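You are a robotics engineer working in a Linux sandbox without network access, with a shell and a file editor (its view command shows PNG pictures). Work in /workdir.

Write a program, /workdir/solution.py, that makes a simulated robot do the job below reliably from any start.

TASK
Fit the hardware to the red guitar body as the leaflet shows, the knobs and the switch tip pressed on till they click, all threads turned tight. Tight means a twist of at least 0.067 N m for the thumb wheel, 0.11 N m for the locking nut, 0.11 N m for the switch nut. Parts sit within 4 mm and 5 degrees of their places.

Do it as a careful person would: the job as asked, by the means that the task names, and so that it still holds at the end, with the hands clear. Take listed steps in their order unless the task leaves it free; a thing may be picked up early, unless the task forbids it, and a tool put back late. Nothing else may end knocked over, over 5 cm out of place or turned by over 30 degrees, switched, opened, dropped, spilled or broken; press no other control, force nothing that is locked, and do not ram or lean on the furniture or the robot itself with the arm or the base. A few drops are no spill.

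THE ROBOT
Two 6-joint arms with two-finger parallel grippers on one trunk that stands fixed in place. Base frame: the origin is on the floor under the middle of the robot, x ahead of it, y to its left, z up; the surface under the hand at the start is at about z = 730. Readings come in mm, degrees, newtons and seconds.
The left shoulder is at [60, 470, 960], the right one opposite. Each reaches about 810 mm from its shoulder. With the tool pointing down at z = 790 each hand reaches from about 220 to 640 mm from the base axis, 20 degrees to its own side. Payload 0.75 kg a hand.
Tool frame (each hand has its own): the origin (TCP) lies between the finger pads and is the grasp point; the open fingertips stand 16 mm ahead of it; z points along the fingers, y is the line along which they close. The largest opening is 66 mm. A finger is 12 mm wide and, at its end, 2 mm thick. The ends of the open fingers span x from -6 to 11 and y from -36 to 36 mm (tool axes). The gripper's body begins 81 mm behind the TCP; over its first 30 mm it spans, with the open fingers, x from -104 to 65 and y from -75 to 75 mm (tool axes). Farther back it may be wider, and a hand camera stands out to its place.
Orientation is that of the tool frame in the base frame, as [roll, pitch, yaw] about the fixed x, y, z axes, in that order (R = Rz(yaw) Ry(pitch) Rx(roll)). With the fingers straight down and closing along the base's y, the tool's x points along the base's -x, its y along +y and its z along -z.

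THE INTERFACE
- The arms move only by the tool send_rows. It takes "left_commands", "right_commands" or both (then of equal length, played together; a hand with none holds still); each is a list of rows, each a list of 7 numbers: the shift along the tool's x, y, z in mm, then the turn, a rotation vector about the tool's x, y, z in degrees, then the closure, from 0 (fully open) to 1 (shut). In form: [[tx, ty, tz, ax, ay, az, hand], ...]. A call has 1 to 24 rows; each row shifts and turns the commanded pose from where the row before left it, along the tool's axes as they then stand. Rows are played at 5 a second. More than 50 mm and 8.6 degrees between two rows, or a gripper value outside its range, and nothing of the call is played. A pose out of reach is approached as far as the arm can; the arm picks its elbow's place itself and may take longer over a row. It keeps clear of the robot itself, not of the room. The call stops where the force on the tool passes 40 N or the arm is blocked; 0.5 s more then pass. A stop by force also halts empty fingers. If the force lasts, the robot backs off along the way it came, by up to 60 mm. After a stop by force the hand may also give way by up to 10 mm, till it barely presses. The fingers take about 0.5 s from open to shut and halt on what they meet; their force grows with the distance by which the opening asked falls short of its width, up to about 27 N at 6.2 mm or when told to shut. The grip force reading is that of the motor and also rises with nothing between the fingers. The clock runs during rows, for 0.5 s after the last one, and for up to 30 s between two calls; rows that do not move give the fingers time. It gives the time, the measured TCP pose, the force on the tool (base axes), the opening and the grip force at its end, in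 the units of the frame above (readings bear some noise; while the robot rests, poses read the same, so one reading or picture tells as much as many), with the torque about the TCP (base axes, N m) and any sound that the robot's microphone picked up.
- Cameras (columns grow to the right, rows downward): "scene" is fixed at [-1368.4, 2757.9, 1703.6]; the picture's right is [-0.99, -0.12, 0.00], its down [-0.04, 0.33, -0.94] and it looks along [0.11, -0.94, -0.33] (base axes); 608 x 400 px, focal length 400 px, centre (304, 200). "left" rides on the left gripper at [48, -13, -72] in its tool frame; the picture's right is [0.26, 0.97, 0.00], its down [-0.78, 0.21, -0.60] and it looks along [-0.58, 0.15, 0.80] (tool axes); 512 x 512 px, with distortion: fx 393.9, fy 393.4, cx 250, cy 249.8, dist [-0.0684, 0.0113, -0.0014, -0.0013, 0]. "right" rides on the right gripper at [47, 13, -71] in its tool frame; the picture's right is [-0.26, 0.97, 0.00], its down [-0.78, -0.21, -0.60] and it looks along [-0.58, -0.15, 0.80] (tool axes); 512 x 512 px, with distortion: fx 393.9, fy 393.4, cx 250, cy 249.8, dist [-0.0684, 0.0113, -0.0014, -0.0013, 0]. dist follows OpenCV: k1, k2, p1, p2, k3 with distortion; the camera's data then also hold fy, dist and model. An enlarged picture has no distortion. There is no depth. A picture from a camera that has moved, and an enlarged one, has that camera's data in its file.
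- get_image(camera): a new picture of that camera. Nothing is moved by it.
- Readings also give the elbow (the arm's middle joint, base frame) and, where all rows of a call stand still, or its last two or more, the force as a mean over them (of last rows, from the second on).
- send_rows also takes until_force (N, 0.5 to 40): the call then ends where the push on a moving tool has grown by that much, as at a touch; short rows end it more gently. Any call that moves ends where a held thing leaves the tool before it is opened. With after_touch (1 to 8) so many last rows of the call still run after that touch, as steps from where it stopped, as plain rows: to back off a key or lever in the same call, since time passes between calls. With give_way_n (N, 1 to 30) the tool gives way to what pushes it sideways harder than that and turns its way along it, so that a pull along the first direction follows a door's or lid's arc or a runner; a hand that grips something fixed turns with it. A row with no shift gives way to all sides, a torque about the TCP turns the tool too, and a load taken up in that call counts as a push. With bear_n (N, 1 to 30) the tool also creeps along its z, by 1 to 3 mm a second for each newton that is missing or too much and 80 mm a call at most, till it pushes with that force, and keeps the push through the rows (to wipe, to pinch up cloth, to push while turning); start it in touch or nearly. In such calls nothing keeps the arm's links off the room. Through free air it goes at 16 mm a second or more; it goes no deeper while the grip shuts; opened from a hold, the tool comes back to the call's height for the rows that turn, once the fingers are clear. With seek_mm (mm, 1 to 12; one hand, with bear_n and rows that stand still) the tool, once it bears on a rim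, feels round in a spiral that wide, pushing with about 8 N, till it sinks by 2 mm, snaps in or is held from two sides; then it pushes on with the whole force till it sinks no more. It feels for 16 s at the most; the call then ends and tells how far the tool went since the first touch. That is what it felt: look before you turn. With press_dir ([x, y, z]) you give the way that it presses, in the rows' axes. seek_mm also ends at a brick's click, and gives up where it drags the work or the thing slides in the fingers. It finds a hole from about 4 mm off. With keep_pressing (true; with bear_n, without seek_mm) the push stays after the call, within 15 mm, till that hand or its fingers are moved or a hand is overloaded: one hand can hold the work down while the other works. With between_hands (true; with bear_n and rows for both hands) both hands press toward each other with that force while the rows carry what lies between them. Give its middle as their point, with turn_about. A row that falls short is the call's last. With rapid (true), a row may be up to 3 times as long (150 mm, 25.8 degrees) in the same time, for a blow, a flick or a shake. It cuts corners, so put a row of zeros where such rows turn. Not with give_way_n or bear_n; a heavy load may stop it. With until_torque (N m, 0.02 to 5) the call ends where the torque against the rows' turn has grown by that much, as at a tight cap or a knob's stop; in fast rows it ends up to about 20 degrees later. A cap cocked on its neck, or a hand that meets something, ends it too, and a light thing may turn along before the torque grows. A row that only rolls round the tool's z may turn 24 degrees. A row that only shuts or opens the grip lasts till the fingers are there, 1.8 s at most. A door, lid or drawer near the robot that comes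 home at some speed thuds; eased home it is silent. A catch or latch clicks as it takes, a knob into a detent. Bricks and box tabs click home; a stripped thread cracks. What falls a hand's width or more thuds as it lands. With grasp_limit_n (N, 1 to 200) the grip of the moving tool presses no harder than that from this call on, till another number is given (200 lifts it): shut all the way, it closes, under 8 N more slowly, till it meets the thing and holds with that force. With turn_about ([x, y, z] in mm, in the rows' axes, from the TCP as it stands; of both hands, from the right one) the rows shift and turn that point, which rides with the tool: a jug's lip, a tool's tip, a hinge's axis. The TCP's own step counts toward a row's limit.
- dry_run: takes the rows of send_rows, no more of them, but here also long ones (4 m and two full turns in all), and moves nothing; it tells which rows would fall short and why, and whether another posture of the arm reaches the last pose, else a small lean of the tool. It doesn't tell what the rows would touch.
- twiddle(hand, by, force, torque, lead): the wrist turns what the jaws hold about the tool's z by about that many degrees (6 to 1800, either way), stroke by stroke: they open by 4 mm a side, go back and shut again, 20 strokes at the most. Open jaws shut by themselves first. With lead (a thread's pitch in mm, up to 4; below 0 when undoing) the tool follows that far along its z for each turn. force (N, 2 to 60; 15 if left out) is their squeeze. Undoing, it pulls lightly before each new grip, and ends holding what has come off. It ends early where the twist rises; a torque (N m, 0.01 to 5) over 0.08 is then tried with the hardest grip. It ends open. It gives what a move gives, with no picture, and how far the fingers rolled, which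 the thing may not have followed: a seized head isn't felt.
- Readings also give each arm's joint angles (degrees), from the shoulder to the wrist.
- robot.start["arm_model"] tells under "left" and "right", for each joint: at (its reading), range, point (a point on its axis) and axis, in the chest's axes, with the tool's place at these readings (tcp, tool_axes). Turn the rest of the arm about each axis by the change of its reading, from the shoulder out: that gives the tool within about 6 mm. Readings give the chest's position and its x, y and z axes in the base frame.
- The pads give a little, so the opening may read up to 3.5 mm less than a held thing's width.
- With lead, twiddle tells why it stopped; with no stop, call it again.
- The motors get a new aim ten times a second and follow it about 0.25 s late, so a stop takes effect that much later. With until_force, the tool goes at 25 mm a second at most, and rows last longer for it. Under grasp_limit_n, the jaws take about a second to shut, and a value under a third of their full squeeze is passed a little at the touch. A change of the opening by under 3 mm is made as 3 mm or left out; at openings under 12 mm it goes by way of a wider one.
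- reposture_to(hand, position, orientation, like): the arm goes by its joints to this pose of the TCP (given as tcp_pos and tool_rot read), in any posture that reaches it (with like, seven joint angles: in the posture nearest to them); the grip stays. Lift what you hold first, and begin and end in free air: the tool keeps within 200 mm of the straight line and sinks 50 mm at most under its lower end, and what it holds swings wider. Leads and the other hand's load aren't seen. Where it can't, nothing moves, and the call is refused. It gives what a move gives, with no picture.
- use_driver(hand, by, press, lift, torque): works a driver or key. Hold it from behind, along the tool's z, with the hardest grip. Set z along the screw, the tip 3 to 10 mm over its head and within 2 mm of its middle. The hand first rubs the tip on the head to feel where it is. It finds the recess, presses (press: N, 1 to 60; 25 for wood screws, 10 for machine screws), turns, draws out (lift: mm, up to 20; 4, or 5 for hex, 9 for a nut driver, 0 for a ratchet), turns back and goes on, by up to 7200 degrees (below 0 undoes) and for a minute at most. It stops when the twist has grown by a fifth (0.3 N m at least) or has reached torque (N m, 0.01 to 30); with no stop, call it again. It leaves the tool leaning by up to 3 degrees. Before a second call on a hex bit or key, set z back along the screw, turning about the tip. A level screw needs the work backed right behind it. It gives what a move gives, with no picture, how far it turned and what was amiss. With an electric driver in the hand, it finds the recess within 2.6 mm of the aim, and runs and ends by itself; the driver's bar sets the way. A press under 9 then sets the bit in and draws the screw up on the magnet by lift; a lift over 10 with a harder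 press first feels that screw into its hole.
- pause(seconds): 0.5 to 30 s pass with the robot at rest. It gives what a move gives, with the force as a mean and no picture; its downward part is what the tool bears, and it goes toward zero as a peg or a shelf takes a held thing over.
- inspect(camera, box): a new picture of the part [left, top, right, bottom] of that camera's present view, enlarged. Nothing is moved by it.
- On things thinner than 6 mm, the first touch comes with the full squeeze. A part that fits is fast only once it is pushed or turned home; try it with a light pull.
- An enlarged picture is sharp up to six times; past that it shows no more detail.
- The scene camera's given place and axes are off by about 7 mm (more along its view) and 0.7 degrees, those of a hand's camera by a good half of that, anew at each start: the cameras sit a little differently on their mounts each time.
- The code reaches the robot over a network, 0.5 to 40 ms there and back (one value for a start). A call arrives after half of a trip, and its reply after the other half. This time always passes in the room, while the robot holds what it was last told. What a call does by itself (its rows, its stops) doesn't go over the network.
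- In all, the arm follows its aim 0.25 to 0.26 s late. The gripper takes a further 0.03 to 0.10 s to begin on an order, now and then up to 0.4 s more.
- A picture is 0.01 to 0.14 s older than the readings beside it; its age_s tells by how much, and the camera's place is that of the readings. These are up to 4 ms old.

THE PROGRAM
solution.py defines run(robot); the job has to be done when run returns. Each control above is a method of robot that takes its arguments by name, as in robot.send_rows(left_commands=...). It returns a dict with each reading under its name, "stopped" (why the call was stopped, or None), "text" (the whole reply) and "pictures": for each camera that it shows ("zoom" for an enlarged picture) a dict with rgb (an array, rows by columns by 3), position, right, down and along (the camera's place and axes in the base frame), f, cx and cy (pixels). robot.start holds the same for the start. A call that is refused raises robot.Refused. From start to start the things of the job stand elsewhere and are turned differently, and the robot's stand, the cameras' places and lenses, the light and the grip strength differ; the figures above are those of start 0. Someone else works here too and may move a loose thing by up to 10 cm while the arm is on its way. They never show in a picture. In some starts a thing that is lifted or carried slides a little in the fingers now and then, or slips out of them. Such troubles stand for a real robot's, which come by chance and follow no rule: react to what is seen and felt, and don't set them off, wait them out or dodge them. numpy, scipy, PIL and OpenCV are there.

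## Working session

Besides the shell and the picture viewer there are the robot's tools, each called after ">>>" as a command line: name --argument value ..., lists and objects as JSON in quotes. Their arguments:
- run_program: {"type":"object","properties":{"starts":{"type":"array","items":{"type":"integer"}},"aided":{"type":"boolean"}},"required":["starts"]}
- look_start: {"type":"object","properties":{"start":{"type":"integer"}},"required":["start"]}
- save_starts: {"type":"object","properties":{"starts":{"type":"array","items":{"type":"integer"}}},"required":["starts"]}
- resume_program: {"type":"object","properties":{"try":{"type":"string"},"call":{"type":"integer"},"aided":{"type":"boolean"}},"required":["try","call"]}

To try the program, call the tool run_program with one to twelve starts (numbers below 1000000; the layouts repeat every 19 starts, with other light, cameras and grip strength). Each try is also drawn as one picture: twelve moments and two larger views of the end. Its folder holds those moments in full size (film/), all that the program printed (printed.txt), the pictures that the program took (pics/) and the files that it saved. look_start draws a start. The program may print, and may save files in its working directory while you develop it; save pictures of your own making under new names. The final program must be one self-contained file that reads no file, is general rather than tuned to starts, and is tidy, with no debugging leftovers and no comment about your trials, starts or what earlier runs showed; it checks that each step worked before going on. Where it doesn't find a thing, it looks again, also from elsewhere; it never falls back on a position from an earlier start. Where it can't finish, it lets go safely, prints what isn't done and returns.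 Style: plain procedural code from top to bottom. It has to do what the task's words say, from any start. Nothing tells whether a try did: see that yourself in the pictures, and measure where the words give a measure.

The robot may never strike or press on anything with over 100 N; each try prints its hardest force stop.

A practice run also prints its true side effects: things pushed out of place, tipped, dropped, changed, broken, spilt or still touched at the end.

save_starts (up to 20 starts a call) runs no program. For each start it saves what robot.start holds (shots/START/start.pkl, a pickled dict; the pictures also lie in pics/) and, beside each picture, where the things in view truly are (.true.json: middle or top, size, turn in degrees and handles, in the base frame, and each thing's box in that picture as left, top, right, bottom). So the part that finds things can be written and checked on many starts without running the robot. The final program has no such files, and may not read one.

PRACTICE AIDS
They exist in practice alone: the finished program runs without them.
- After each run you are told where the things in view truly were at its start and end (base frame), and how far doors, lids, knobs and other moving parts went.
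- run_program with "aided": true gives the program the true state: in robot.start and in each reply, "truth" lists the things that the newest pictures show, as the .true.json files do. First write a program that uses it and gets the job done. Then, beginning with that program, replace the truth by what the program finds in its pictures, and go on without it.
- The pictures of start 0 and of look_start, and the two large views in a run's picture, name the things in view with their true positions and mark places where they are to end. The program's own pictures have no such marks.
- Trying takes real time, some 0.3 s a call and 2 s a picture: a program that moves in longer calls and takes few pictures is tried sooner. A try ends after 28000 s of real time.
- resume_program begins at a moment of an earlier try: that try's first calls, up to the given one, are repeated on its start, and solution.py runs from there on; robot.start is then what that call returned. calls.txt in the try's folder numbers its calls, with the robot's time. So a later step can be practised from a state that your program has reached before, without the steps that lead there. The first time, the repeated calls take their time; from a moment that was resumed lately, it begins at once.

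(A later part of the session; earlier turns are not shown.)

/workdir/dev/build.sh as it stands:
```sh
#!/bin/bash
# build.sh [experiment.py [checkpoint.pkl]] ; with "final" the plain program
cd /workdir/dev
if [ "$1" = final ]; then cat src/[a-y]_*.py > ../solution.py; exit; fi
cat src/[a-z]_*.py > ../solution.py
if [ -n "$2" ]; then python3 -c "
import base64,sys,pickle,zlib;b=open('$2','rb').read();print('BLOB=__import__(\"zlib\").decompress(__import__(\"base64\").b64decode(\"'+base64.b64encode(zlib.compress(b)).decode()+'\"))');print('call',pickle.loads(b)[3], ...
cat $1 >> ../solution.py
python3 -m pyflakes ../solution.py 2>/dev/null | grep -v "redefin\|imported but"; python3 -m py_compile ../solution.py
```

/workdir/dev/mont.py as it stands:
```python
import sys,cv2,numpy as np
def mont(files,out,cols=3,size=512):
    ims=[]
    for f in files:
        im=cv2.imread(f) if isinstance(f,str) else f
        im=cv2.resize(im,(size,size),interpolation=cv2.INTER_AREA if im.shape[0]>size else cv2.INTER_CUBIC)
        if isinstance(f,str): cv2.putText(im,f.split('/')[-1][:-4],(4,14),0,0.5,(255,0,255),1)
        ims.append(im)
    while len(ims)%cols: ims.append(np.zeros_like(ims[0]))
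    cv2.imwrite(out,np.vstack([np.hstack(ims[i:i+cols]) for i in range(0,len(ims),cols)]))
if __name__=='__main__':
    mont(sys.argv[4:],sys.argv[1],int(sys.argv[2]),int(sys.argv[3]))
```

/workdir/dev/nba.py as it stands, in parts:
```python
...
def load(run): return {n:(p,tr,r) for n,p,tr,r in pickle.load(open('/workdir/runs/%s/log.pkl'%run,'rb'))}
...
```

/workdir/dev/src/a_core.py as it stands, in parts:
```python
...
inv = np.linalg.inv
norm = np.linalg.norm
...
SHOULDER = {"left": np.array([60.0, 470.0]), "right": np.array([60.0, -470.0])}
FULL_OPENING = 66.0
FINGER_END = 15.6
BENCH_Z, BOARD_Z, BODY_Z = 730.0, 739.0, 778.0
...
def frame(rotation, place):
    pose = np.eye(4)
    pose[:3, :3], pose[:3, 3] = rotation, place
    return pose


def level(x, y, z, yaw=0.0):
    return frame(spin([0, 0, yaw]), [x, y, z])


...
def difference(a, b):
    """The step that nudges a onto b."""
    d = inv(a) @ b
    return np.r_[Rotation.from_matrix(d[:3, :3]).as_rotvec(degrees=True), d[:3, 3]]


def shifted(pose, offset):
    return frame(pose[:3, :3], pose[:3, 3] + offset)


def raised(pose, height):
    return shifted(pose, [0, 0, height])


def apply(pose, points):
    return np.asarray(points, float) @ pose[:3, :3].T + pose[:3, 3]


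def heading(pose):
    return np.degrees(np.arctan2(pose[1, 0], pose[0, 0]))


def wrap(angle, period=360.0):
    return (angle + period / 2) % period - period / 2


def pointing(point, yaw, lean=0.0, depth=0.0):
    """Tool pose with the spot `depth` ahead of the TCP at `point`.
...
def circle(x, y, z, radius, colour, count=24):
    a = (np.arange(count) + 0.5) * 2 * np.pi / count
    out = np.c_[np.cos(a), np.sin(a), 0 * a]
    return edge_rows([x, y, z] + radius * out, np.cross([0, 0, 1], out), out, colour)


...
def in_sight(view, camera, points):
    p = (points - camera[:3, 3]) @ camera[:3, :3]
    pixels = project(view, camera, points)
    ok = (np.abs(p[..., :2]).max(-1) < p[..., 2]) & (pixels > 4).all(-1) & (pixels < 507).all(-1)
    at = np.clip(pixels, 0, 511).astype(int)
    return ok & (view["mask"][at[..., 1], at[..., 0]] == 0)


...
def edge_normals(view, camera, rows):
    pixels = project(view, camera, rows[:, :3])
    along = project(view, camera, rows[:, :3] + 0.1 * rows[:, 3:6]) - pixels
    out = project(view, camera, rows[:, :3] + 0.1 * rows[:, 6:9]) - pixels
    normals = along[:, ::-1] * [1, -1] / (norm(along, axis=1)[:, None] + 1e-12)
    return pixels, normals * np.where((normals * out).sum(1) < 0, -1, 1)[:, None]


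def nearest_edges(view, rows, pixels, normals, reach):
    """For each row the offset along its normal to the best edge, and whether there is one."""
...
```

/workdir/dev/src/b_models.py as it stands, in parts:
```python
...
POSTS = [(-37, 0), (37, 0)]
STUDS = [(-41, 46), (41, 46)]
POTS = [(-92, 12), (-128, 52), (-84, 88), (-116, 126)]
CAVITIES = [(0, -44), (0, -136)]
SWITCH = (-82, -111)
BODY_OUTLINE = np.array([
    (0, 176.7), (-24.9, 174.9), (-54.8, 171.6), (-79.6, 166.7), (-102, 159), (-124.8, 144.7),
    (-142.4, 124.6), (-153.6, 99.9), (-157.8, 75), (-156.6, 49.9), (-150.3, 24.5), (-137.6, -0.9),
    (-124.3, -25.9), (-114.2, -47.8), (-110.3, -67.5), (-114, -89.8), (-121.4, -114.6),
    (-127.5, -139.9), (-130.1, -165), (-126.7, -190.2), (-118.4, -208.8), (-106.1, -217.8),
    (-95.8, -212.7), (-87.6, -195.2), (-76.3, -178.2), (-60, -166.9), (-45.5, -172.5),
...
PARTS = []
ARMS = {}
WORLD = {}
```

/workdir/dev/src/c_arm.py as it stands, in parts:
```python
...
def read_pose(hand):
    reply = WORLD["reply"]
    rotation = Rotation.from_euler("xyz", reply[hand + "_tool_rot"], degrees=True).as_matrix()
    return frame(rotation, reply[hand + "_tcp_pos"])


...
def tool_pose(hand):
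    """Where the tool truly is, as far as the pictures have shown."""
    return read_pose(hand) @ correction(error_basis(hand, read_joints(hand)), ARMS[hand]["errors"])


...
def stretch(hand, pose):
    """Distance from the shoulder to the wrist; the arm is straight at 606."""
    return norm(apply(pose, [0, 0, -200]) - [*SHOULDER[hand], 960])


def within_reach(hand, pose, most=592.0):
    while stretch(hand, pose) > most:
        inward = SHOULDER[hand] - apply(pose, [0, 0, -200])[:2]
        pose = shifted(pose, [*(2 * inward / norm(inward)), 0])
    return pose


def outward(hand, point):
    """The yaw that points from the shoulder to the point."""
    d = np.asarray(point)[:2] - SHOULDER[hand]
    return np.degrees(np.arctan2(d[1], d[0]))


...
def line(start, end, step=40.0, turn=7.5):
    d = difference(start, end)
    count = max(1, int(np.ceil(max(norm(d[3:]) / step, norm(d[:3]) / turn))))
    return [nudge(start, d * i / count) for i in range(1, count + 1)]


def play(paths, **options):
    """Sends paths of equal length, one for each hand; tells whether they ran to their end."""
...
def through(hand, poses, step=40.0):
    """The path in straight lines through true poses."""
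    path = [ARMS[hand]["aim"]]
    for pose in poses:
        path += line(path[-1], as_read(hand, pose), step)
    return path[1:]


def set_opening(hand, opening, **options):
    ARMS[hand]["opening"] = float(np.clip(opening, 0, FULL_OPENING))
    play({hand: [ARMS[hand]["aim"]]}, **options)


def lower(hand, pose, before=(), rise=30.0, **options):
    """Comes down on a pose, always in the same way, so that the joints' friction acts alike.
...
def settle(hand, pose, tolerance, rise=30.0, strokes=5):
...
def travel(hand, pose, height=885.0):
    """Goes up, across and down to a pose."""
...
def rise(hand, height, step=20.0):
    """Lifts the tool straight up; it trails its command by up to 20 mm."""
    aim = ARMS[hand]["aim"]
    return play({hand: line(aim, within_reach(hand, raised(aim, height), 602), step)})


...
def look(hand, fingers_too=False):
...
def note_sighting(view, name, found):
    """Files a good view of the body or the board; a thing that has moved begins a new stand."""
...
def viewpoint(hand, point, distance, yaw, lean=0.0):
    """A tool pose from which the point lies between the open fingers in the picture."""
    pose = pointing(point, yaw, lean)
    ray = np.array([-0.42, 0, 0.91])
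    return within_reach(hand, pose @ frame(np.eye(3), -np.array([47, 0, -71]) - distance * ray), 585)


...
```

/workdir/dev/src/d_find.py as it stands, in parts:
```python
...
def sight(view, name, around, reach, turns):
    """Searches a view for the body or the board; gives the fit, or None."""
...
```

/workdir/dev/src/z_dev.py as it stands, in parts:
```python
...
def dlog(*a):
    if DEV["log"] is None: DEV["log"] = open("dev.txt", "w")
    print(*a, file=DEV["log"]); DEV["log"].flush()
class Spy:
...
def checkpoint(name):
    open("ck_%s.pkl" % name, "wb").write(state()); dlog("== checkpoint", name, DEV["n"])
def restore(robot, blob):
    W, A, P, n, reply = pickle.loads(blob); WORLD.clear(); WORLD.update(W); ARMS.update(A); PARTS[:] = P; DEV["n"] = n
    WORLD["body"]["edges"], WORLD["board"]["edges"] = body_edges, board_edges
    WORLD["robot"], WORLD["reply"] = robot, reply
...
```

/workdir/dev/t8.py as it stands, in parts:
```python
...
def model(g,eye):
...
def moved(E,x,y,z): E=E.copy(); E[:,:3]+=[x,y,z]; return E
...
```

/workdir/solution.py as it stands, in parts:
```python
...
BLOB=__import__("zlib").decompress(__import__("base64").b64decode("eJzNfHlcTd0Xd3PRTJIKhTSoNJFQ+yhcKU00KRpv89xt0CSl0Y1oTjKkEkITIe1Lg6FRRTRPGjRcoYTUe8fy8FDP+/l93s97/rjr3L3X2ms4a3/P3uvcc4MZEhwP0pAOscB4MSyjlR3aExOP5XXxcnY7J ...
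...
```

View /workdir/pics/leaf1.png

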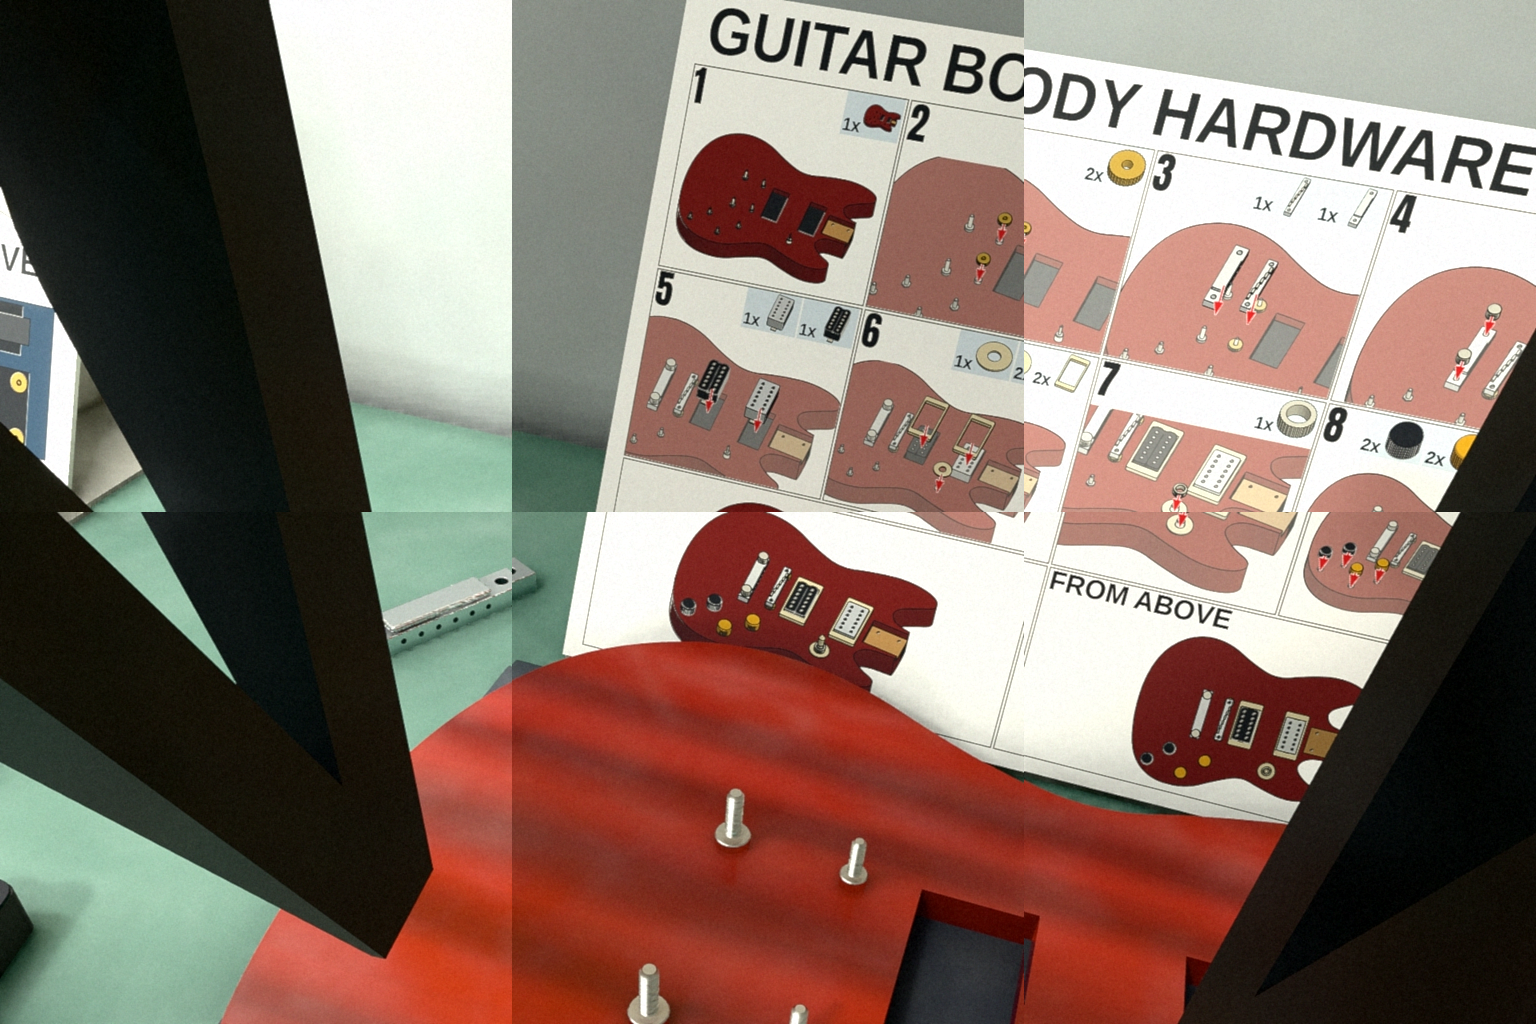

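View /workdir/start0/pics/000_left.png

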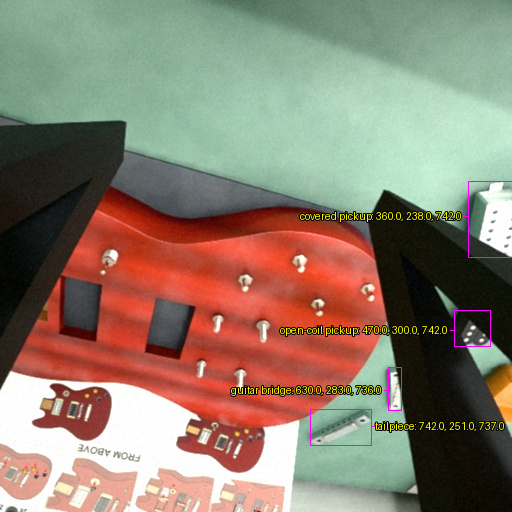

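View /workdir/start0/pics/000_right.png

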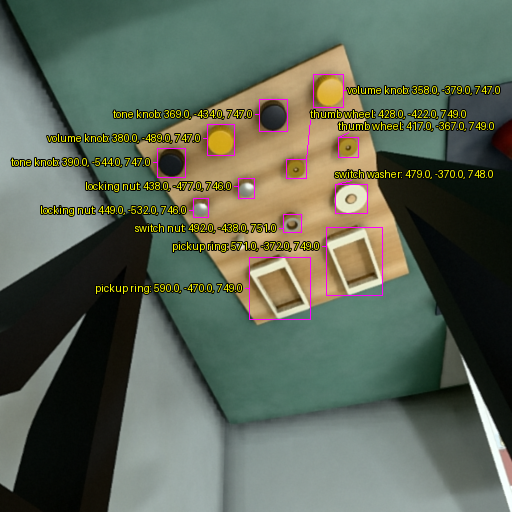

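View /workdir/runs/015_start3/film.png

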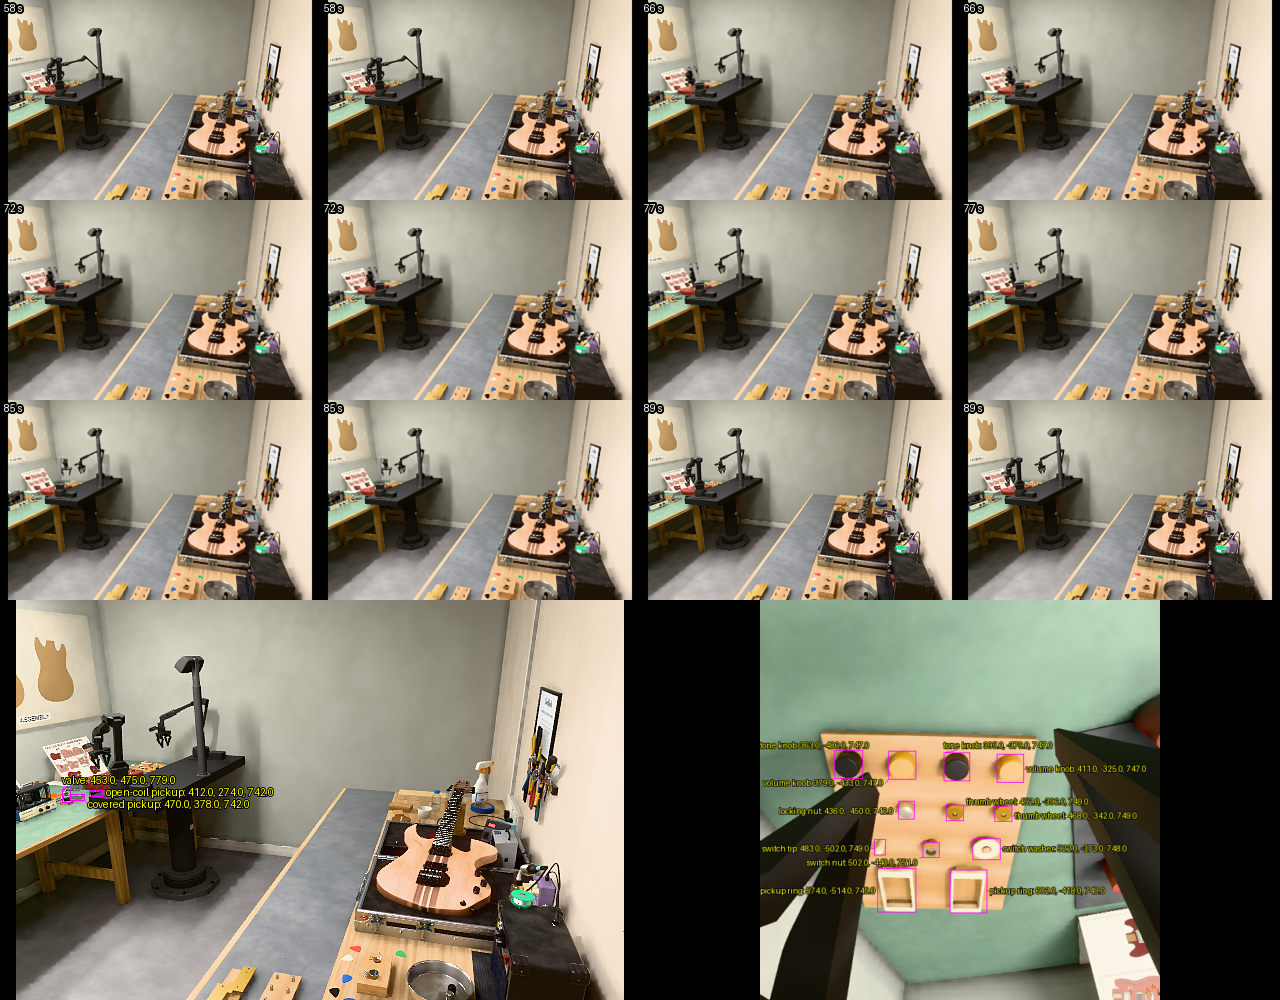

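```bash
cd /workdir; cat runs/015_start3/dev.txt | cut -c1-220; tail -n 25 runs/015_start3/calls.txt | cut -c1-200; cat runs/015_start3/printed.txt | tail; python3 - <<'E'
import pickle
s=pickle.load(open('shots/3/start.pkl','rb'))
for k,v in s['arm_model']['right'].items(): print(k,v)
print(s['text'][:1500])
E
```

```text
569.681004382863
#40 66s   l [525.8, 18.6, 831.9] F[1.5, -1.1, 2.7] Mz-0.12 o23.8/0.0  
#41 68s   l [522.4, 15.8, 804.8] F[2.2, -1.7, 2.2] Mz-0.12 o23.8/0.0  
#42 69s   l [523.6, 16.5, 804.0] F[2.8, -1.2, 3.1] Mz-0.15 o23.8/0.0  
#43 71s   l [523.0, 15.5, 805.1] F[2.4, -2.0, 3.1] Mz-0.11 o23.8/0.1  
#44 72s   l [523.1, 16.0, 805.2] F[-8.9, 7.4, 6.7] Mz0.12 o4.1/30.8  
#46 73s   l [520.2, 18.3, 805.4] F[22.9, -16.1, 0.4] Mz0.06 o4.3/30.8  
   tool [513.6   15.72 798.77] lag [18.92  7.02  0.48]
#47 74s   l [510.7, 23.8, 805.4] F[23.2, -13.8, 0.5] Mz0.14 o4.3/30.6  
   tool [504.28  21.24 799.02] lag [31.47 16.98  0.55]
#48 75s   l [498.8, 28.4, 805.1] F[25.0, -11.3, -1.0] Mz0.12 o4.3/31.1  
   tool [492.52  25.88 798.98] lag [41.65 26.07  0.32]
#49 76s   l [486.6, 31.5, 805.1] F[21.7, -8.8, 0.5] Mz0.03 o4.3/31.0  
   tool [480.5   29.07 799.2 ] lag [51.56 33.67  0.38]
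#50 77s   l [473.8, 32.5, 805.0] F[23.3, -7.8, -0.4] Mz0.01 o4.3/30.5  
   tool [467.96  30.22 799.34] lag [60.89 39.19  0.34]
#51 79s   l [461.3, 33.3, 804.8] F[-4.3, 2.8, 0.3] Mz0.03 o4.3/30.7 stopped in row 3 (left hand): the arm was blocked; the commanded pose is now the measured one {'stops so far': 1, 'stopped in row 3 (left hand)': 'the a
#53 80s   l [461.4, 33.3, 804.8] F[-4.1, 3.8, -0.1] Mz0.03 o4.3/30.8  {'stops so far': 1}
#54 81s   l [461.8, 33.1, 804.9] F[1.0, -1.9, 0.7] Mz-0.03 o30.2/0.1  {'stops so far': 1}
#55 82s   l [459.8, 35.3, 869.4] F[0.2, -1.2, -4.2] Mz0.06 o30.2/0.1  {'stops so far': 1}
#56 85s   l [277.4, 32.8, 981.3] F[2.9, -6.2, 2.6] Mz-0.01 o66.1/0.0  {'stops so far': 1}
    f0057_1 body 239 0.16 [ 1.96 -2.13  2.57 -8.78 -2.02  7.9 ] [318.63  25.86 785.87] 2.7
    f0057_2 body 174 0.06 [-0.24  0.09  1.74 -0.39 -4.22  2.73] [263.82 -51.31 780.97] -10.1
    f0057_3 body 340 0.18 [-1.97 -1.11 -0.18  3.41 -3.4  -6.03] [357.06  14.2  771.9 ] 30.0
#58 89s   l [287.2, 326.7, 944.7] F[0.8, 0.4, 2.1] Mz0.0 o66.1/0.0  {'stops so far': 1}
== checkpoint pulled 58
34 49.8 s get_image
35 53.3 s send_rows
36 53.4 s get_image
37 57.9 s send_rows
38 57.9 s get_image
39 62.0 s send_rows
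40 66.1 s send_rows
41 67.7 s send_rows
42 69.2 s send_rows
43 70.7 s send_rows
44 71.7 s send_rows
45 71.7 s inspect
46 72.8 s send_rows
47 74.0 s send_rows
48 75.1 s send_rows
49 76.2 s send_rows
50 77.4 s send_rows
51 78.9 s send_rows
52 78.9 s inspect
53 79.6 s send_rows
54 80.6 s send_rows
55 81.9 s send_rows
56 84.8 s send_rows
57 84.8 s get_image
58 88.9 s send_rows
at [18.87, -24.81, 0.0, 129.29, 0.08, 76.15, 18.76]
range [[-175.0, 175.0], [-104.0, 70.0], [0.0, 0.0], [2.0, 178.0], [-175.0, 175.0], [-105.0, 126.0], [-175.0, 175.0]]
point [[60.0, -470.0, -48.0], [60.0, -470.0, 0.0], [60.0, -470.0, 0.0], [-8.0, -493.2, 297.3], [175.3, -430.6, 247.3], [266.9, -399.3, 222.3], [265.8, -399.5, 117.6]]
axis [[0.0, 0.0, 1.0], [-0.3234, 0.9463, 0.0], [0.0, 0.0, 0.0], [-0.3234, 0.9463, 0.0], [0.9162, 0.3131, -0.2499], [-0.3231, 0.9464, 0.0014], [-0.0107, -0.0022, -0.9999]]
slides [False, False, False, False, False, False, False]
tcp [264.8, -399.7, 22.6]
tool_axes [[-1.0, -0.0008, 0.0099], [-0.0008, 1.0, -0.0022], [-0.0099, -0.0022, -0.9999]]
time_s: 0.0
left_tcp_pos: [284.4, -43.2, 977.5]
left_tool_rot: [179.1, -0.4, 179.6]
left_wrist_force: [0.8, -1.7, 0.8]
left_moment: [0.07, 0.03, 0.03]
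left_opening: 66.1
left_finger_force: 0.1
left_joint angles: [66.4, 53.3, 0.0, 20.1, 0.1, 107.7, 66.0]
left_elbow: [171.1, 216.9, 1092.0]
right_tcp_pos: [264.9, -399.6, 982.6]
right_tool_rot: [-179.9, -0.6, -180.0]
right_wrist_force: [0.5, 0.4, -0.5]
right_moment: [0.0, -0.01, 0.01]
right_opening: 66.1
right_finger_force: 0.1
right_joint angles: [18.9, -24.8, 0.0, 129.3, 0.1, 76.1, 18.8]
right_elbow: [-8.0, -493.0, 1257.1]
chest position: [0.1, -0.1, 960.1]
chest axes: [[1.0, 0.0, 0.0], [0.0, 1.0, 0.0], [0.0, 0.0, 1.0]]
```

```bash
cd /workdir; for r in 006_start1 007_start1 005_start0; do echo == $r; ls runs/$r; done; grep -l cavity runs/*/solution.py; cat runs/012_start3/dev.txt | cut -c1-260 | head -60
```

```text
== 006_start1
L00.png
L01.png
L02.png
L03.png
L04.png
L05.png
L06.png
L07.png
L08.png
R00.png
R01.png
R02.png
R03.png
R04.png
R05.png
R06.png
R07.png
R08.png
calls.txt
e0.png
e1.png
e2.png
film
film.png
log.pkl
pics
printed.txt
s1.png
s2.png
solution.py
== 007_start1
V00.png
V00_0.png
V00_1.png
V00_2.png
V01.png
V01_0.png
V01_1.png
V01_2.png
V02.png
V02_0.png
V02_1.png
V02_2.png
V03.png
V03_0.png
V03_1.png
V03_2.png
V04.png
V04_0.png
V04_1.png
V04_2.png
calls.txt
film
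film.png
log.pkl
pics
printed.txt
solution.py
== 005_start0
calls.txt
film
film.png
g1.png
g2.png
g3.png
g4.png
g5.png
l0.png
log.pkl
lz00.png
lz01.png
lz02.png
lz03.png
lz04.png
lz05.png
lz06.png
lz07.png
lz08.png
lz09.png
lz10.png
lz11.png
pics
printed.txt
solution.pycat: runs/012_start3/dev.txt: No such file or directory
```

```bash
cd /workdir/dev; cat nba.py | head -40; cat > off.py <<'E'
# offline helpers: load the sources and a saved view
import glob,pickle,cv2,numpy as np
src="".join(open(f).read() for f in sorted(glob.glob('/workdir/dev/src/[a-y]_*.py')))
exec(src)
np.set_printoptions(precision=2,suppress=True,linewidth=200)
def load(path):
    v,png,st=pickle.load(open(path,'rb'))
    v['rgb']=cv2.imdecode(png,1); v['image']=cv2.GaussianBlur(np.float32(v['rgb']),(0,0),0.8)
    W,A,P,n,reply=pickle.loads(st); WORLD.clear(); WORLD.update(W); ARMS.update(A); PARTS[:]=P
    WORLD['body']['edges'],WORLD['board']['edges']=body_edges,board_edges; WORLD['reply']=reply
    return v
def draw(view,model,pose,scale=1,box=None):
    C=inv(pose)@view['camera']; E=model(C[:3,3]); E=E[in_sight(view,C,E[:,:3])]
    im=np.ascontiguousarray(view['rgb'][:,:,::-1]); x0=y0=0
    if box is not None: x0,y0,x1,y1=box; im=im[y0:y1,x0:x1]
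    im=cv2.resize(im,None,fx=scale,fy=scale,interpolation=cv2.INTER_CUBIC)
    if len(E):
        u,n=edge_normals(view,C,E); d,ok=nearest_edges(view,E,u,n,2); ok&=np.abs(d)<1.2
        for q,k in zip((u-[x0,y0]+.5)*scale-.5,ok): cv2.circle(im,(int(q[0]*16),int(q[1]*16)),16,(0,220,0) if k else (255,0,255),-1,cv2.LINE_AA,4)
    return im
E
cat > o1.py <<'E'
exec(open('/workdir/dev/off.py').read())
v=load('../runs/015_start3/v0057.pkl')
print(WORLD['body']['pose'][:3,3])
f=sight(v,'body',level(520,10,778),90,range(-30,31,3))
print(f and (f['pose'][:3,3],heading(f['pose']),f['share'],f['count']))
cv2.imwrite('../pics/m1.png',draw(v,body_edges,f['pose'] if f else level(557,5,778),1.5))
E
python3 o1.py
```

```text
import sys,pickle; sys.path.insert(0,'/workdir/dev/src')
from a_core import *
from mont import mont
import vis0
np.set_printoptions(precision=2, suppress=True, linewidth=200)
def mkview(p,cam=None):
    v={k:p[k] for k in('f','fy','cx','cy','dist')}; v['rgb']=p['rgb']; v['image']=cv2.GaussianBlur(p['rgb'].astype(np.float32),(0,0),.8)
    v['mask']=vis0.fingermask(p); v['camera']=vis0.camT(p) if cam is None else cam; return v
def load(run): return {n:(p,tr,r) for n,p,tr,r in pickle.load(open('/workdir/runs/%s/log.pkl'%run,'rb'))}
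def draw(v,model,pose,s=1,im=None):
    if im is None: im=cv2.resize(v['rgb'][:,:,::-1],None,fx=s,fy=s,interpolation=cv2.INTER_CUBIC)
    C=inv(pose)@v['camera']; E=model(C[:3,3]); E=E[in_sight(v,C,E[:,:3])]
    if len(E):
        u,n=edge_normals(v,C,E); d,ok=nearest_edges(v,E,u,n,2); ok&=np.abs(d)<1.2
        for q,k in zip((u+.5)*s-.5,ok): cv2.circle(im,(int(q[0]*16),int(q[1]*16)),14,(0,200,0) if k else (255,0,255),-1,cv2.LINE_AA,4)
    return im
def bundle(D,model,g,keys,reaches):
    """D: list of [view,pose]; model(g,eye) must keep its row selection under tiny changes"""
    for reach in reaches:
        N=len(keys); H=np.zeros((N,N)); b=np.zeros(N); back=[]; res=[]
        for d in D:
            v,pose=d[:2]; C=inv(pose)@v['camera']; E=model(g,C[:3,3]); i=in_sight(v,C,E[:,:3])
            u,n=edge_normals(v,C,E[i]); o,ok=nearest_edges(v,E[i],u,n,reach); goal=u+o[:,None]*n
            f=lambda P,ps:((project(v,inv(ps)@v['camera'],P)-goal)*n).sum(1)
            r=f(E[i,:3],pose); A=np.zeros((len(r),N))
            for j,k in enumerate(keys):
                E2=model({**g,k:g[k]+1e-5},C[:3,3])
                if len(E2)==len(E): A[:,j]=(f(E2[i,:3],pose)-r)/1e-5
            B=np.array([f(E[i,:3],nudge(pose,.01*e))-r for e in np.eye(6)]).T/.01
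            w=ok/(1+(r/(.3*reach))**2); BB=(B.T*w)@B+np.eye(6)*.05; AB=(A.T*w)@B; S=AB@inv(BB)
            H+=(A.T*w)@A-S@AB.T; b+=A.T@(w*r)-S@(B.T@(w*r)); back.append((BB,AB,B.T@(w*r))); res.append(np.where(ok,np.abs(r),9))
        x=-np.linalg.solve(H+.3*np.eye(N),b)
        for j,k in enumerate(keys): g[k]+=x[j]
        for d,(BB,AB,bb) in zip(D,back): d[1]=nudge(d[1],-np.linalg.solve(BB,bb+AB.T@x))
    r=np.concatenate(res); print(len(r),'median %.2f share %.2f'%(np.median(r),(r<1.2).mean()),{k:round(float(g[k]),2) for k in keys})
[555.03   5.4  778.08]
(array([494.88,  23.9 , 778.52]), np.float64(0.7153497145133835), np.float64(0.9934640522875817), 306)
```

View /workdir/pics/m1.png

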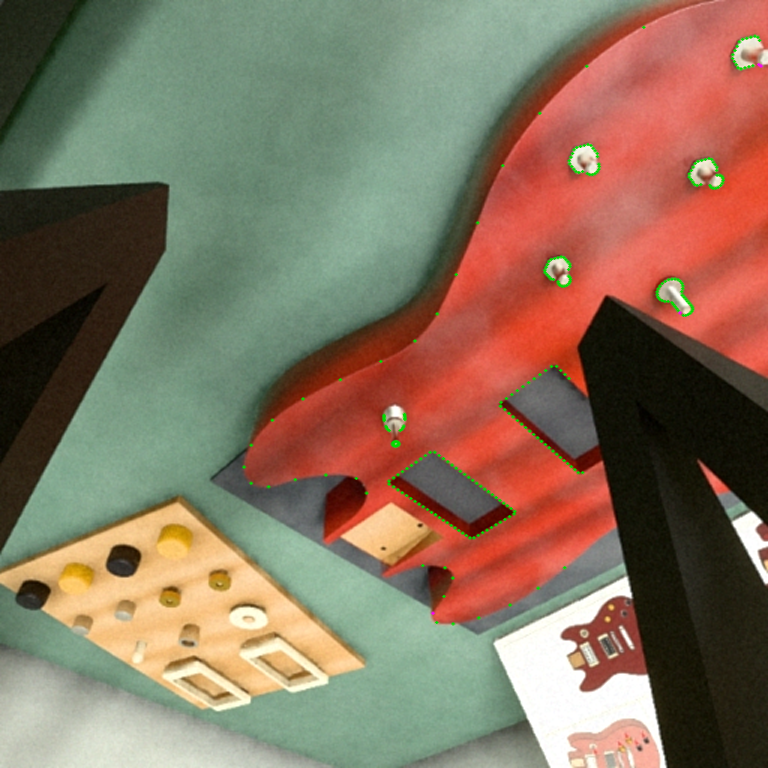

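```bash
cd /workdir; python3 - <<'E'
import json,glob,numpy as np
for s in range(19):
    T={}
    for f in glob.glob('shots/%d/pics/*.true.json'%s):
        for t in json.load(open(f)):
            T[(t['name'],tuple(t['centre']))]=t
    out=[]
    for n in ('open-coil pickup','covered pickup','guitar bridge','tailpiece'):
        for (m,c),t in T.items():
            if m==n:
                d=np.array(c[:2])-[60,470]; a=np.degrees(np.arctan2(d[1],d[0])); h=(t['yaw']+90+90)%180-90
                out.append('%s (%d,%d) h%4d r%d rel%4d'%(n[:4],c[0],c[1],h,np.hypot(*d),(h-a+90)%180-90))
    sn=[t for (m,c),t in T.items() if m=='switch nut']
    o=[m for (m,c) in T if m not in('open-coil pickup','covered pickup','guitar bridge','tailpiece','pickup ring','switch washer','thumb wheel','locking nut','volume knob','tone knob','switch nut','switch tip')]
    print(s,' | '.join(out),'| board',sn and (sn[0]['centre'][:2],sn[0]['yaw']+90),o)
E
```

```text
Traceback (most recent call last):
  File "<stdin>", line 6, in <module>
TypeError: string indices must be integers, not 'str'
```

```bash
cd /workdir; python3 - <<'E'
import json,glob,numpy as np
d=json.load(open('shots/0/pics/000_left.true.json')); print(d.keys())
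for s in range(19):
    T={}
    for f in glob.glob('shots/%d/pics/*.true.json'%s):
        for t in json.load(open(f))['things']:
            T[(t['name'],tuple(t['centre']))]=t
    out=[]
    for n in ('open-coil pickup','covered pickup','guitar bridge','tailpiece'):
        for (m,c),t in T.items():
            if m==n:
                d=np.array(c[:2])-[60,470]; a=np.degrees(np.arctan2(d[1],d[0])); h=(t['yaw']+90+90)%180-90
                out.append('%s (%d,%d) h%4d r%d rel%4d'%(n[:4],c[0],c[1],h,np.hypot(*d),(h-a+90)%180-90))
    sn=[t for (m,c),t in T.items() if m=='switch nut']
    o=[m for (m,c) in T if m not in('open-coil pickup','covered pickup','guitar bridge','tailpiece','pickup ring','switch washer','thumb wheel','locking nut','volume knob','tone knob','switch nut','switch tip')]
    print(s,' | '.join(out),'| board',sn and (sn[0]['centre'][:2],sn[0]['yaw']+90),o)
E
```

```text
dict_keys(['time_s', 'things'])
0 open (470,300) h  14 r443 rel  36 | cove (360,238) h  26 r379 rel  63 | guit (630,283) h  30 r599 rel  48 | tail (742,251) h -28 r716 rel -10 | board ([492.0, -438.0], 11.0) []
1 open (457,289) h  14 r436 rel  38 | cove (340,271) h -24 r343 rel  11 | tail (652,321) h -26 r610 rel -11 | board ([524.0, -426.0], 15.0) []
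2 open (387,272) h  24 r382 rel  55 | cove (426,352) h  10 r384 rel  27 | guit (701,261) h  24 r674 rel  42 | tail (684,344) h  -5 r636 rel   6 | board ([599.0, -424.0], -14.0) []
3 open (412,274) h  36 r402 rel  65 | cove (470,378) h  20 r420 rel  32 | guit (620,243) h  10 r604 rel  32 | tail (582,336) h -35 r538 rel -20 | board ([502.0, -440.0], -17.0) []
4 open (418,263) h  15 r413 rel  45 | cove (460,329) h   3 r424 rel  22 | guit (719,266) h  19 r689 rel  36 | tail (606,302) h  -8 r571 rel   9 | board ([518.0, -441.0], -24.0) []
5 open (412,260) h   1 r409 rel  31 | cove (499,361) h   2 r452 rel  15 | guit (676,246) h  -4 r655 rel  15 | tail (705,339) h -25 r658 rel -13 | board ([509.0, -397.0], -5.0) []
6 open (498,245) h  11 r492 rel  38 | cove (496,328) h  -8 r458 rel  10 | guit (676,243) h  20 r656 rel  40 | tail (690,343) h -33 r642 rel -21 | board ([551.0, -438.0], 6.0) []
7 open (415,256) h  15 r414 rel  46 | cove (390,346) h  31 r352 rel  51 | guit (522,258) h  24 r508 rel  48 | tail (715,299) h -11 r676 rel   3 | board ([561.0, -428.0], 9.0) []
8 open (498,273) h  -3 r480 rel  21 | tail (597,335) h   6 r553 rel  20 | board ([567.0, -428.0], -9.0) ['guitar body']
9 open (501,291) h  13 r475 rel  35 | cove (378,318) h  -6 r352 rel  19 | guit (596,237) h  -4 r584 rel  19 | tail (581,348) h   1 r535 rel  14 | board ([500.0, -440.0], 8.0) []
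10 open (502,289) h   1 r477 rel  23 | cove (469,348) h   2 r426 rel  18 | guit (617,255) h   6 r597 rel  27 | board ([479.0, -407.0], -8.0) []
11 open (475,265) h   6 r462 rel  32 | cove (420,343) h -33 r381 rel -13 | guit (600,264) h  11 r577 rel  31 | tail (539,341) h   3 r496 rel  18 | board ([521.0, -437.0], -18.0) []
12 open (476,263) h   2 r464 rel  28 | cove (500,342) h  21 r458 rel  37 | guit (655,254) h  -3 r632 rel  16 | tail (701,319) h -30 r658 rel -16 | board ([495.0, -420.0], 10.0) []
13 open (466,252) h  -6 r460 rel  22 | cove (408,334) h -13 r373 rel   8 | guit (655,259) h  10 r631 rel  29 | tail (574,332) h -28 r532 rel -12 | board ([534.0, -432.0], 9.0) []
14 open (506,263) h  -1 r491 rel  23 | cove (475,334) h -17 r436 rel   1 | guit (642,250) h   2 r622 rel  22 | tail (641,298) h   9 r605 rel  25 | board ([578.0, -397.0], 3.0) []
15 open (396,250) h  19 r401 rel  52 | cove (474,344) h   4 r432 rel  20 | tail (634,345) h  33 r587 rel  45 | board ([600.0, -414.0], 8.0) []
16 open (381,250) h  -7 r389 rel  27 | cove (374,339) h   0 r340 rel  22 | tail (728,233) h   1 r708 rel  20 | board ([443.0, -422.0], -17.0) ['parts board']
17 open (374,248) h  -8 r384 rel  27 | cove (445,360) h  20 r400 rel  35 | guit (527,254) h  -5 r514 rel  19 | tail (738,315) h -21 r695 rel  -8 | board ([508.0, -435.0], -20.0) []
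18 open (503,239) h   4 r499 rel  31 | cove (364,251) h  21 r374 rel  56 | guit (656,240) h   1 r638 rel  22 | tail (569,309) h -10 r533 rel   7 | board [] ['guitar body']
```

```bash
cd /workdir/dev; cat > o2.py <<'E'
exec(open('/workdir/dev/off.py').read())
import json
boards=[];lefts=[]
for s in range(19):
    T={}
    for f in glob.glob('../shots/%d/pics/*.true.json'%s):
        for t in json.load(open(f))['things']: T[(t['name'],tuple(t['centre']))]=t
    for (m,c),t in T.items():
        if m=='switch nut': boards.append(level(c[0],c[1],0,t['yaw']+90))
        if m in('open-coil pickup','covered pickup','guitar bridge','tailpiece'): lefts.append((level(c[0],c[1],0,t['yaw']),t['size']))
        if m in('guitar body','parts board'): print(s,t)
pickle.dump((boards,lefts),open('layouts.pkl','wb'))
OUT=np.c_[BODY_OUTLINE,np.zeros(len(BODY_OUTLINE))]
def gap(P,B,hx,hy):
    q=np.abs(apply(inv(B),P)[:,:2])-[hx,hy]; return (norm(np.maximum(q,0),axis=1)+np.minimum(q.max(1),0)).min()
# obstacle distance map
xs=np.arange(100,800,2.);ys=np.arange(-400,300,2.);X,Y=np.meshgrid(xs,ys,indexing='ij');P=np.c_[X.ravel(),Y.ravel(),0*X.ravel()]
D=P[:,0]-150
for B,hx,hy in [(B,150,110) for B in boards]+[(B,s[0]/2,s[1]/2) for B,s in lefts]:
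    q=np.abs(apply(inv(B),P)[:,:2])-[hx,hy]; D=np.minimum(D,norm(np.maximum(q,0),axis=1)+np.minimum(q.max(1),0))
D=D.reshape(X.shape); np.save('dist.npy',D)
def clear(G):
    p=apply(G,OUT); return D[np.clip(((p[:,0]-100)/2).astype(int),0,349),np.clip(((p[:,1]+400)/2).astype(int),0,349)].min()
for x in range(250,720,50): print(x,ys[np.argmax(D[(x-100)//2]>0)],ys[len(ys)-np.argmax(D[(x-100)//2][::-1]>0)-1])
spots=np.array([(*p,0) for p in POSTS+STUDS+POTS+CAVITIES+[SWITCH]])
for th in range(0,120,10):
    best=None
    for x in range(300,470,5):
        for y in range(-140,30,5):
            G=level(x,y,0,th)
            if clear(G)<22: continue
            r=norm(apply(G,spots)[:,:2]-SHOULDER['right'],axis=1)
            if best is None or r.max()<best[0]: best=(r.max(),x,y,r.round())
    print(th,best)
E
python3 o2.py
```

```text
8 {'name': 'guitar body', 'centre': [557.0, -30.0, 770.0], 'size': [426.0, 314.0, 72.0], 'yaw': -90.0, 'tilt': 0, 'foot_top_z': [734.0, 806.0], 'box': [20, 223, 379, 448]}
16 {'name': 'parts board', 'centre': [443.0, -422.0, 740.0], 'size': [220.0, 300.0, 21.0], 'yaw': -107.0, 'tilt': 0, 'foot_top_z': [730.0, 751.0]}
18 {'name': 'guitar body', 'centre': [557.0, -30.0, 770.0], 'size': [426.0, 314.0, 72.0], 'yaw': -90.0, 'tilt': 0, 'foot_top_z': [734.0, 806.0], 'box': [-23, 86, 389, 393]}
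250 -400.0 298.0
300 -376.0 298.0
350 -276.0 298.0
400 -276.0 224.0
450 -280.0 234.0
500 -284.0 218.0
550 -288.0 298.0
600 -284.0 280.0
650 -282.0 286.0
700 -280.0 292.0
0 (np.float64(610.7348033312004), 330, -5, array([520., 557., 560., 598., 509., 536., 583., 611., 500., 426., 401.]))
10 (np.float64(585.8448139751904), 345, -30, array([500., 550., 534., 586., 476., 492., 545., 564., 493., 435., 387.]))
20 (np.float64(611.3403439894846), 355, -5, array([522., 580., 550., 611., 490., 496., 551., 562., 525., 480., 420.]))
30 (np.float64(606.969043709195), 360, -10, array([516., 582., 537., 607., 475., 470., 527., 529., 531., 503., 430.]))
40 (np.float64(600.8478819975705), 365, -15, array([512., 583., 524., 601., 464., 448., 503., 496., 537., 526., 446.]))
50 (np.float64(581.9465929036664), 365, -30, array([499., 572., 501., 582., 445., 418., 470., 452., 533., 540., 455.]))
60 (np.float64(557.2900879040867), 365, -50, array([482., 556., 475., 557., 426., 388., 434., 407., 525., 550., 465.]))
70 (np.float64(551.7728460673109), 360, -75, array([461., 531., 444., 525., 405., 359., 394., 358., 511., 552., 469.]))
80 (np.float64(551.3311359802743), 355, -100, array([441., 506., 416., 491., 388., 336., 359., 316., 496., 551., 474.]))
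90 (np.float64(564.2481723497206), 350, -100, array([442., 500., 410., 478., 393., 339., 350., 302., 498., 564., 494.]))
100 (np.float64(592.4115218891176), 355, -85, array([461., 511., 423., 483., 418., 365., 363., 314., 518., 592., 529.]))
110 (np.float64(611.3048176570925), 355, -75, array([474., 514., 432., 481., 438., 387., 374., 325., 530., 611., 556.]))
```

```bash
cd /workdir/dev; cat > src/e_body.py <<'E'


# ------------------------------------------------------------------ sliding the body

def unit(angle):
    return np.array([np.cos(np.radians(angle)), np.sin(np.radians(angle)), 0])


def reaching(hand, point, yaw, lean=0.0, most=580.0):
    """The fingertips at the point, leaning no more than the arm's reach asks for."""
    while lean < 46 and stretch(hand, pointing(point, yaw, lean, FINGER_END)) > most:
        lean += 1
    return pointing(point, yaw, lean, FINGER_END)


def look_at_body(hand, reach=70):
    """Finds the body anew after it has been moved."""
    body = WORLD["body"]
    body["stand"], body["tilt"] = None, 1.5
    for spot, distance, swing in (((-30, -10), 260, 0), ((-40, 30), 300, 35), ((-20, -40), 300, -35)):
        point = apply(body["pose"], [*spot, 0])
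        travel(hand, viewpoint(hand, point, distance, outward(hand, point) + swing, 10))
        view = look(hand)
        found = sight(view, "body", level(*body["pose"][:2, 3], BODY_Z, heading(body["pose"])), reach, range(-36, 37, 3))
        if found:
            note_sighting(view, "body", found)
            return True
        reach = 130
    return False


def haul(hand, poses, force):
    """Follows poses against the body's friction; the aim leads the tool, which gives way sideways."""
    arm, lead = ARMS[hand], np.zeros(3)
    for before, pose in zip(poses, poses[1:]):
        way = (pose - before)[:3, 3] / norm((pose - before)[:3, 3])
        side = unit(outward(hand, pose[:3, 3]) + 90)
        ahead = lead + 6 * force * (way @ side) * side
        ahead *= min(1, 55 / (norm(ahead) + 1e-9))
        if not play({hand: through(hand, [shifted(pose, ahead)], 9)}):
            break
        lead += 0.6 * (pose - tool_pose(hand))[:3, 3] * [1, 1, 0.5]
        dlog("      ", (tool_pose(hand) - pose)[:3, 3], difference(pose, tool_pose(hand))[:3], "lag", (arm["aim"] - read_pose(hand))[:3, 3])
    play({hand: line(arm["aim"], read_pose(hand), 25)})


def drag(hand, goal, yaw):
    """Takes the near stud and draws it to its place in the goal pose."""
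    body = WORLD["body"]
    start, end = (apply(pose, [*STUDS[0], 9]) for pose in (body["pose"], goal))
    count = int(norm(end - start) / 25) + 1
    poses = [reaching(hand, start + (end - start) * i / count, yaw) for i in range(count + 1)]
    poses = [pose @ frame(np.eye(3), [-3, 0, 0]) for pose in poses]
    ARMS[hand]["opening"] = 30
    travel(hand, raised(poses[0], 30))
    settle(hand, poses[0], 2.0)
    set_opening(hand, 0)
    haul(hand, poses, 12)
    set_opening(hand, 30)
    body["pose"] = shifted(goal, (tool_pose(hand) - poses[-1])[:3, 3])
    rise(hand, 70)
    ARMS[hand]["opening"] = FULL_OPENING


def push(hand, spot, normal, goal):
    """Pushes a spot of a side wall, whose inward normal is given, toward its place in the goal pose."""
    body = WORLD["body"]
    start, turn = body["pose"], wrap(heading(goal) - heading(body["pose"]))
    ends = [apply(pose, [*spot, -16]) for pose in (start, goal)]
    count = int(norm(ends[1] - ends[0]) / 25) + 1
    poses = []
    for i in range(count + 1):
        at = level(*(start + (goal - start) * i / count)[:3, 3], heading(start) + turn * i / count)
        point = apply(at, [*spot, -16])
        out = outward(hand, point)
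        poses.append(reaching(hand, point, out + np.clip(wrap(heading(at) + normal - out), -20, 20), 25))
    back = -14 * unit(heading(start) + normal)
    ARMS[hand]["opening"] = 0
    travel(hand, shifted(poses[0], back + [0, 0, 45]))
    lower(hand, shifted(poses[0], back))
    haul(hand, poses, 10)
    body["pose"] = shifted(goal, (tool_pose(hand) - poses[-1])[:3, 3])
    away = shifted(tool_pose(hand), -18 * unit(heading(goal) + normal))
    play({hand: through(hand, [away, within_reach(hand, raised(away, 80), 598)], 20)})
    ARMS[hand]["opening"] = FULL_OPENING
E
cat > x3.py <<'E'
def say(): dlog("BODY", WORLD["body"]["pose"][:3, 3], "%.1f" % heading(WORLD["body"]["pose"]), WORLD["body"]["pose"][:3, 2] * 57.3)
def run(robot):
    restore(Spy(robot), BLOB)
    h = "right"
    drag(h, level(440, 0, BODY_Z, 24), 75); look_at_body(h); say()
    G = WORLD["body"]["pose"]
    push(h, (-130, -165), 0, level(G[0, 3] + 22, G[1, 3] + 15, BODY_Z, heading(G) + 20)); look_at_body(h); say()
    checkpoint("half")
    drag(h, level(380, -55, BODY_Z, 66), 100); look_at_body(h); say()
    checkpoint("station")
E
./build.sh x3.py ../runs/013_start3/ck_cal.pkl
```

```text
call 39
```

>>> resume_program --try "013_start3" --call 39

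```text
start 3: the program ran to its end; ended at 115 s after 33 calls; force stops 1, the hardest at 40 N; side effects: none; picture: runs/016_start3/film.png
truly, at the start (base frame, mm): open-coil pickup middle [412.0, 274.0, 742.0], turned -54.0 degrees; pickup ring middle [602.0, -418.0, 749.0], turned -107.0 degrees; covered pickup middle [470.0, 378.0, 742.0], turned -70.0 degrees; pickup ring middle [574.0, -514.0, 749.0], turned -107.0 degrees; guitar bridge middle [620.0, 243.0, 736.0], turned -80.0 degrees; tailpiece middle [582.0, 336.0, 737.0], turned -125.0 degrees; switch washer middle [522.0, -373.0, 748.0], turned -107.0 degrees; thumb wheel middle [468.0, -342.0, 749.0], turned -107.0 degrees; locking nut middle [436.0, -450.0, 746.0], turned -107.0 degrees; thumb wheel middle [452.0, -396.0, 749.0], turned -107.0 degrees; locking nut middle [420.0, -504.0, 746.0], turned -107.0 degrees; volume knob middle [411.0, -325.0, 747.0], turned -107.0 degrees; volume knob middle [379.0, -433.0, 747.0], turned -107.0 degrees; tone knob middle [395.0, -379.0, 747.0], turned -107.0 degrees; tone knob middle [363.0, -486.0, 747.0], turned -107.0 degrees; switch nut middle [502.0, -440.0, 751.0], turned -107.0 degrees
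truly, at the end (base frame, mm): open-coil pickup middle [412.0, 274.0, 742.0], turned -54.0 degrees; covered pickup middle [470.0, 378.0, 742.0], turned -70.0 degrees; guitar bridge middle [620.0, 243.0, 736.0], turned -80.0 degrees; tailpiece middle [582.0, 336.0, 737.0], turned -125.0 degrees; guitar body middle [490.0, -60.0, 770.0], turned -63.0 degrees; valve middle [453.0, 475.0, 779.0], turned -90.0 degrees; valve holder middle [453.0, 475.0, 739.0], turned -90.0 degrees; scrap tray middle [583.0, 460.0, 746.0], turned -90.0 degrees; burnt valve middle [486.0, 644.0, 833.0], turned -90.0 degrees; parts board middle [502.0, -440.0, 740.0], turned -107.0 degrees; valve cage middle [486.0, 690.0, 855.0], turned -90.0 degrees; valve middle [486.0, 702.0, 833.0], turned -90.0 degrees
```

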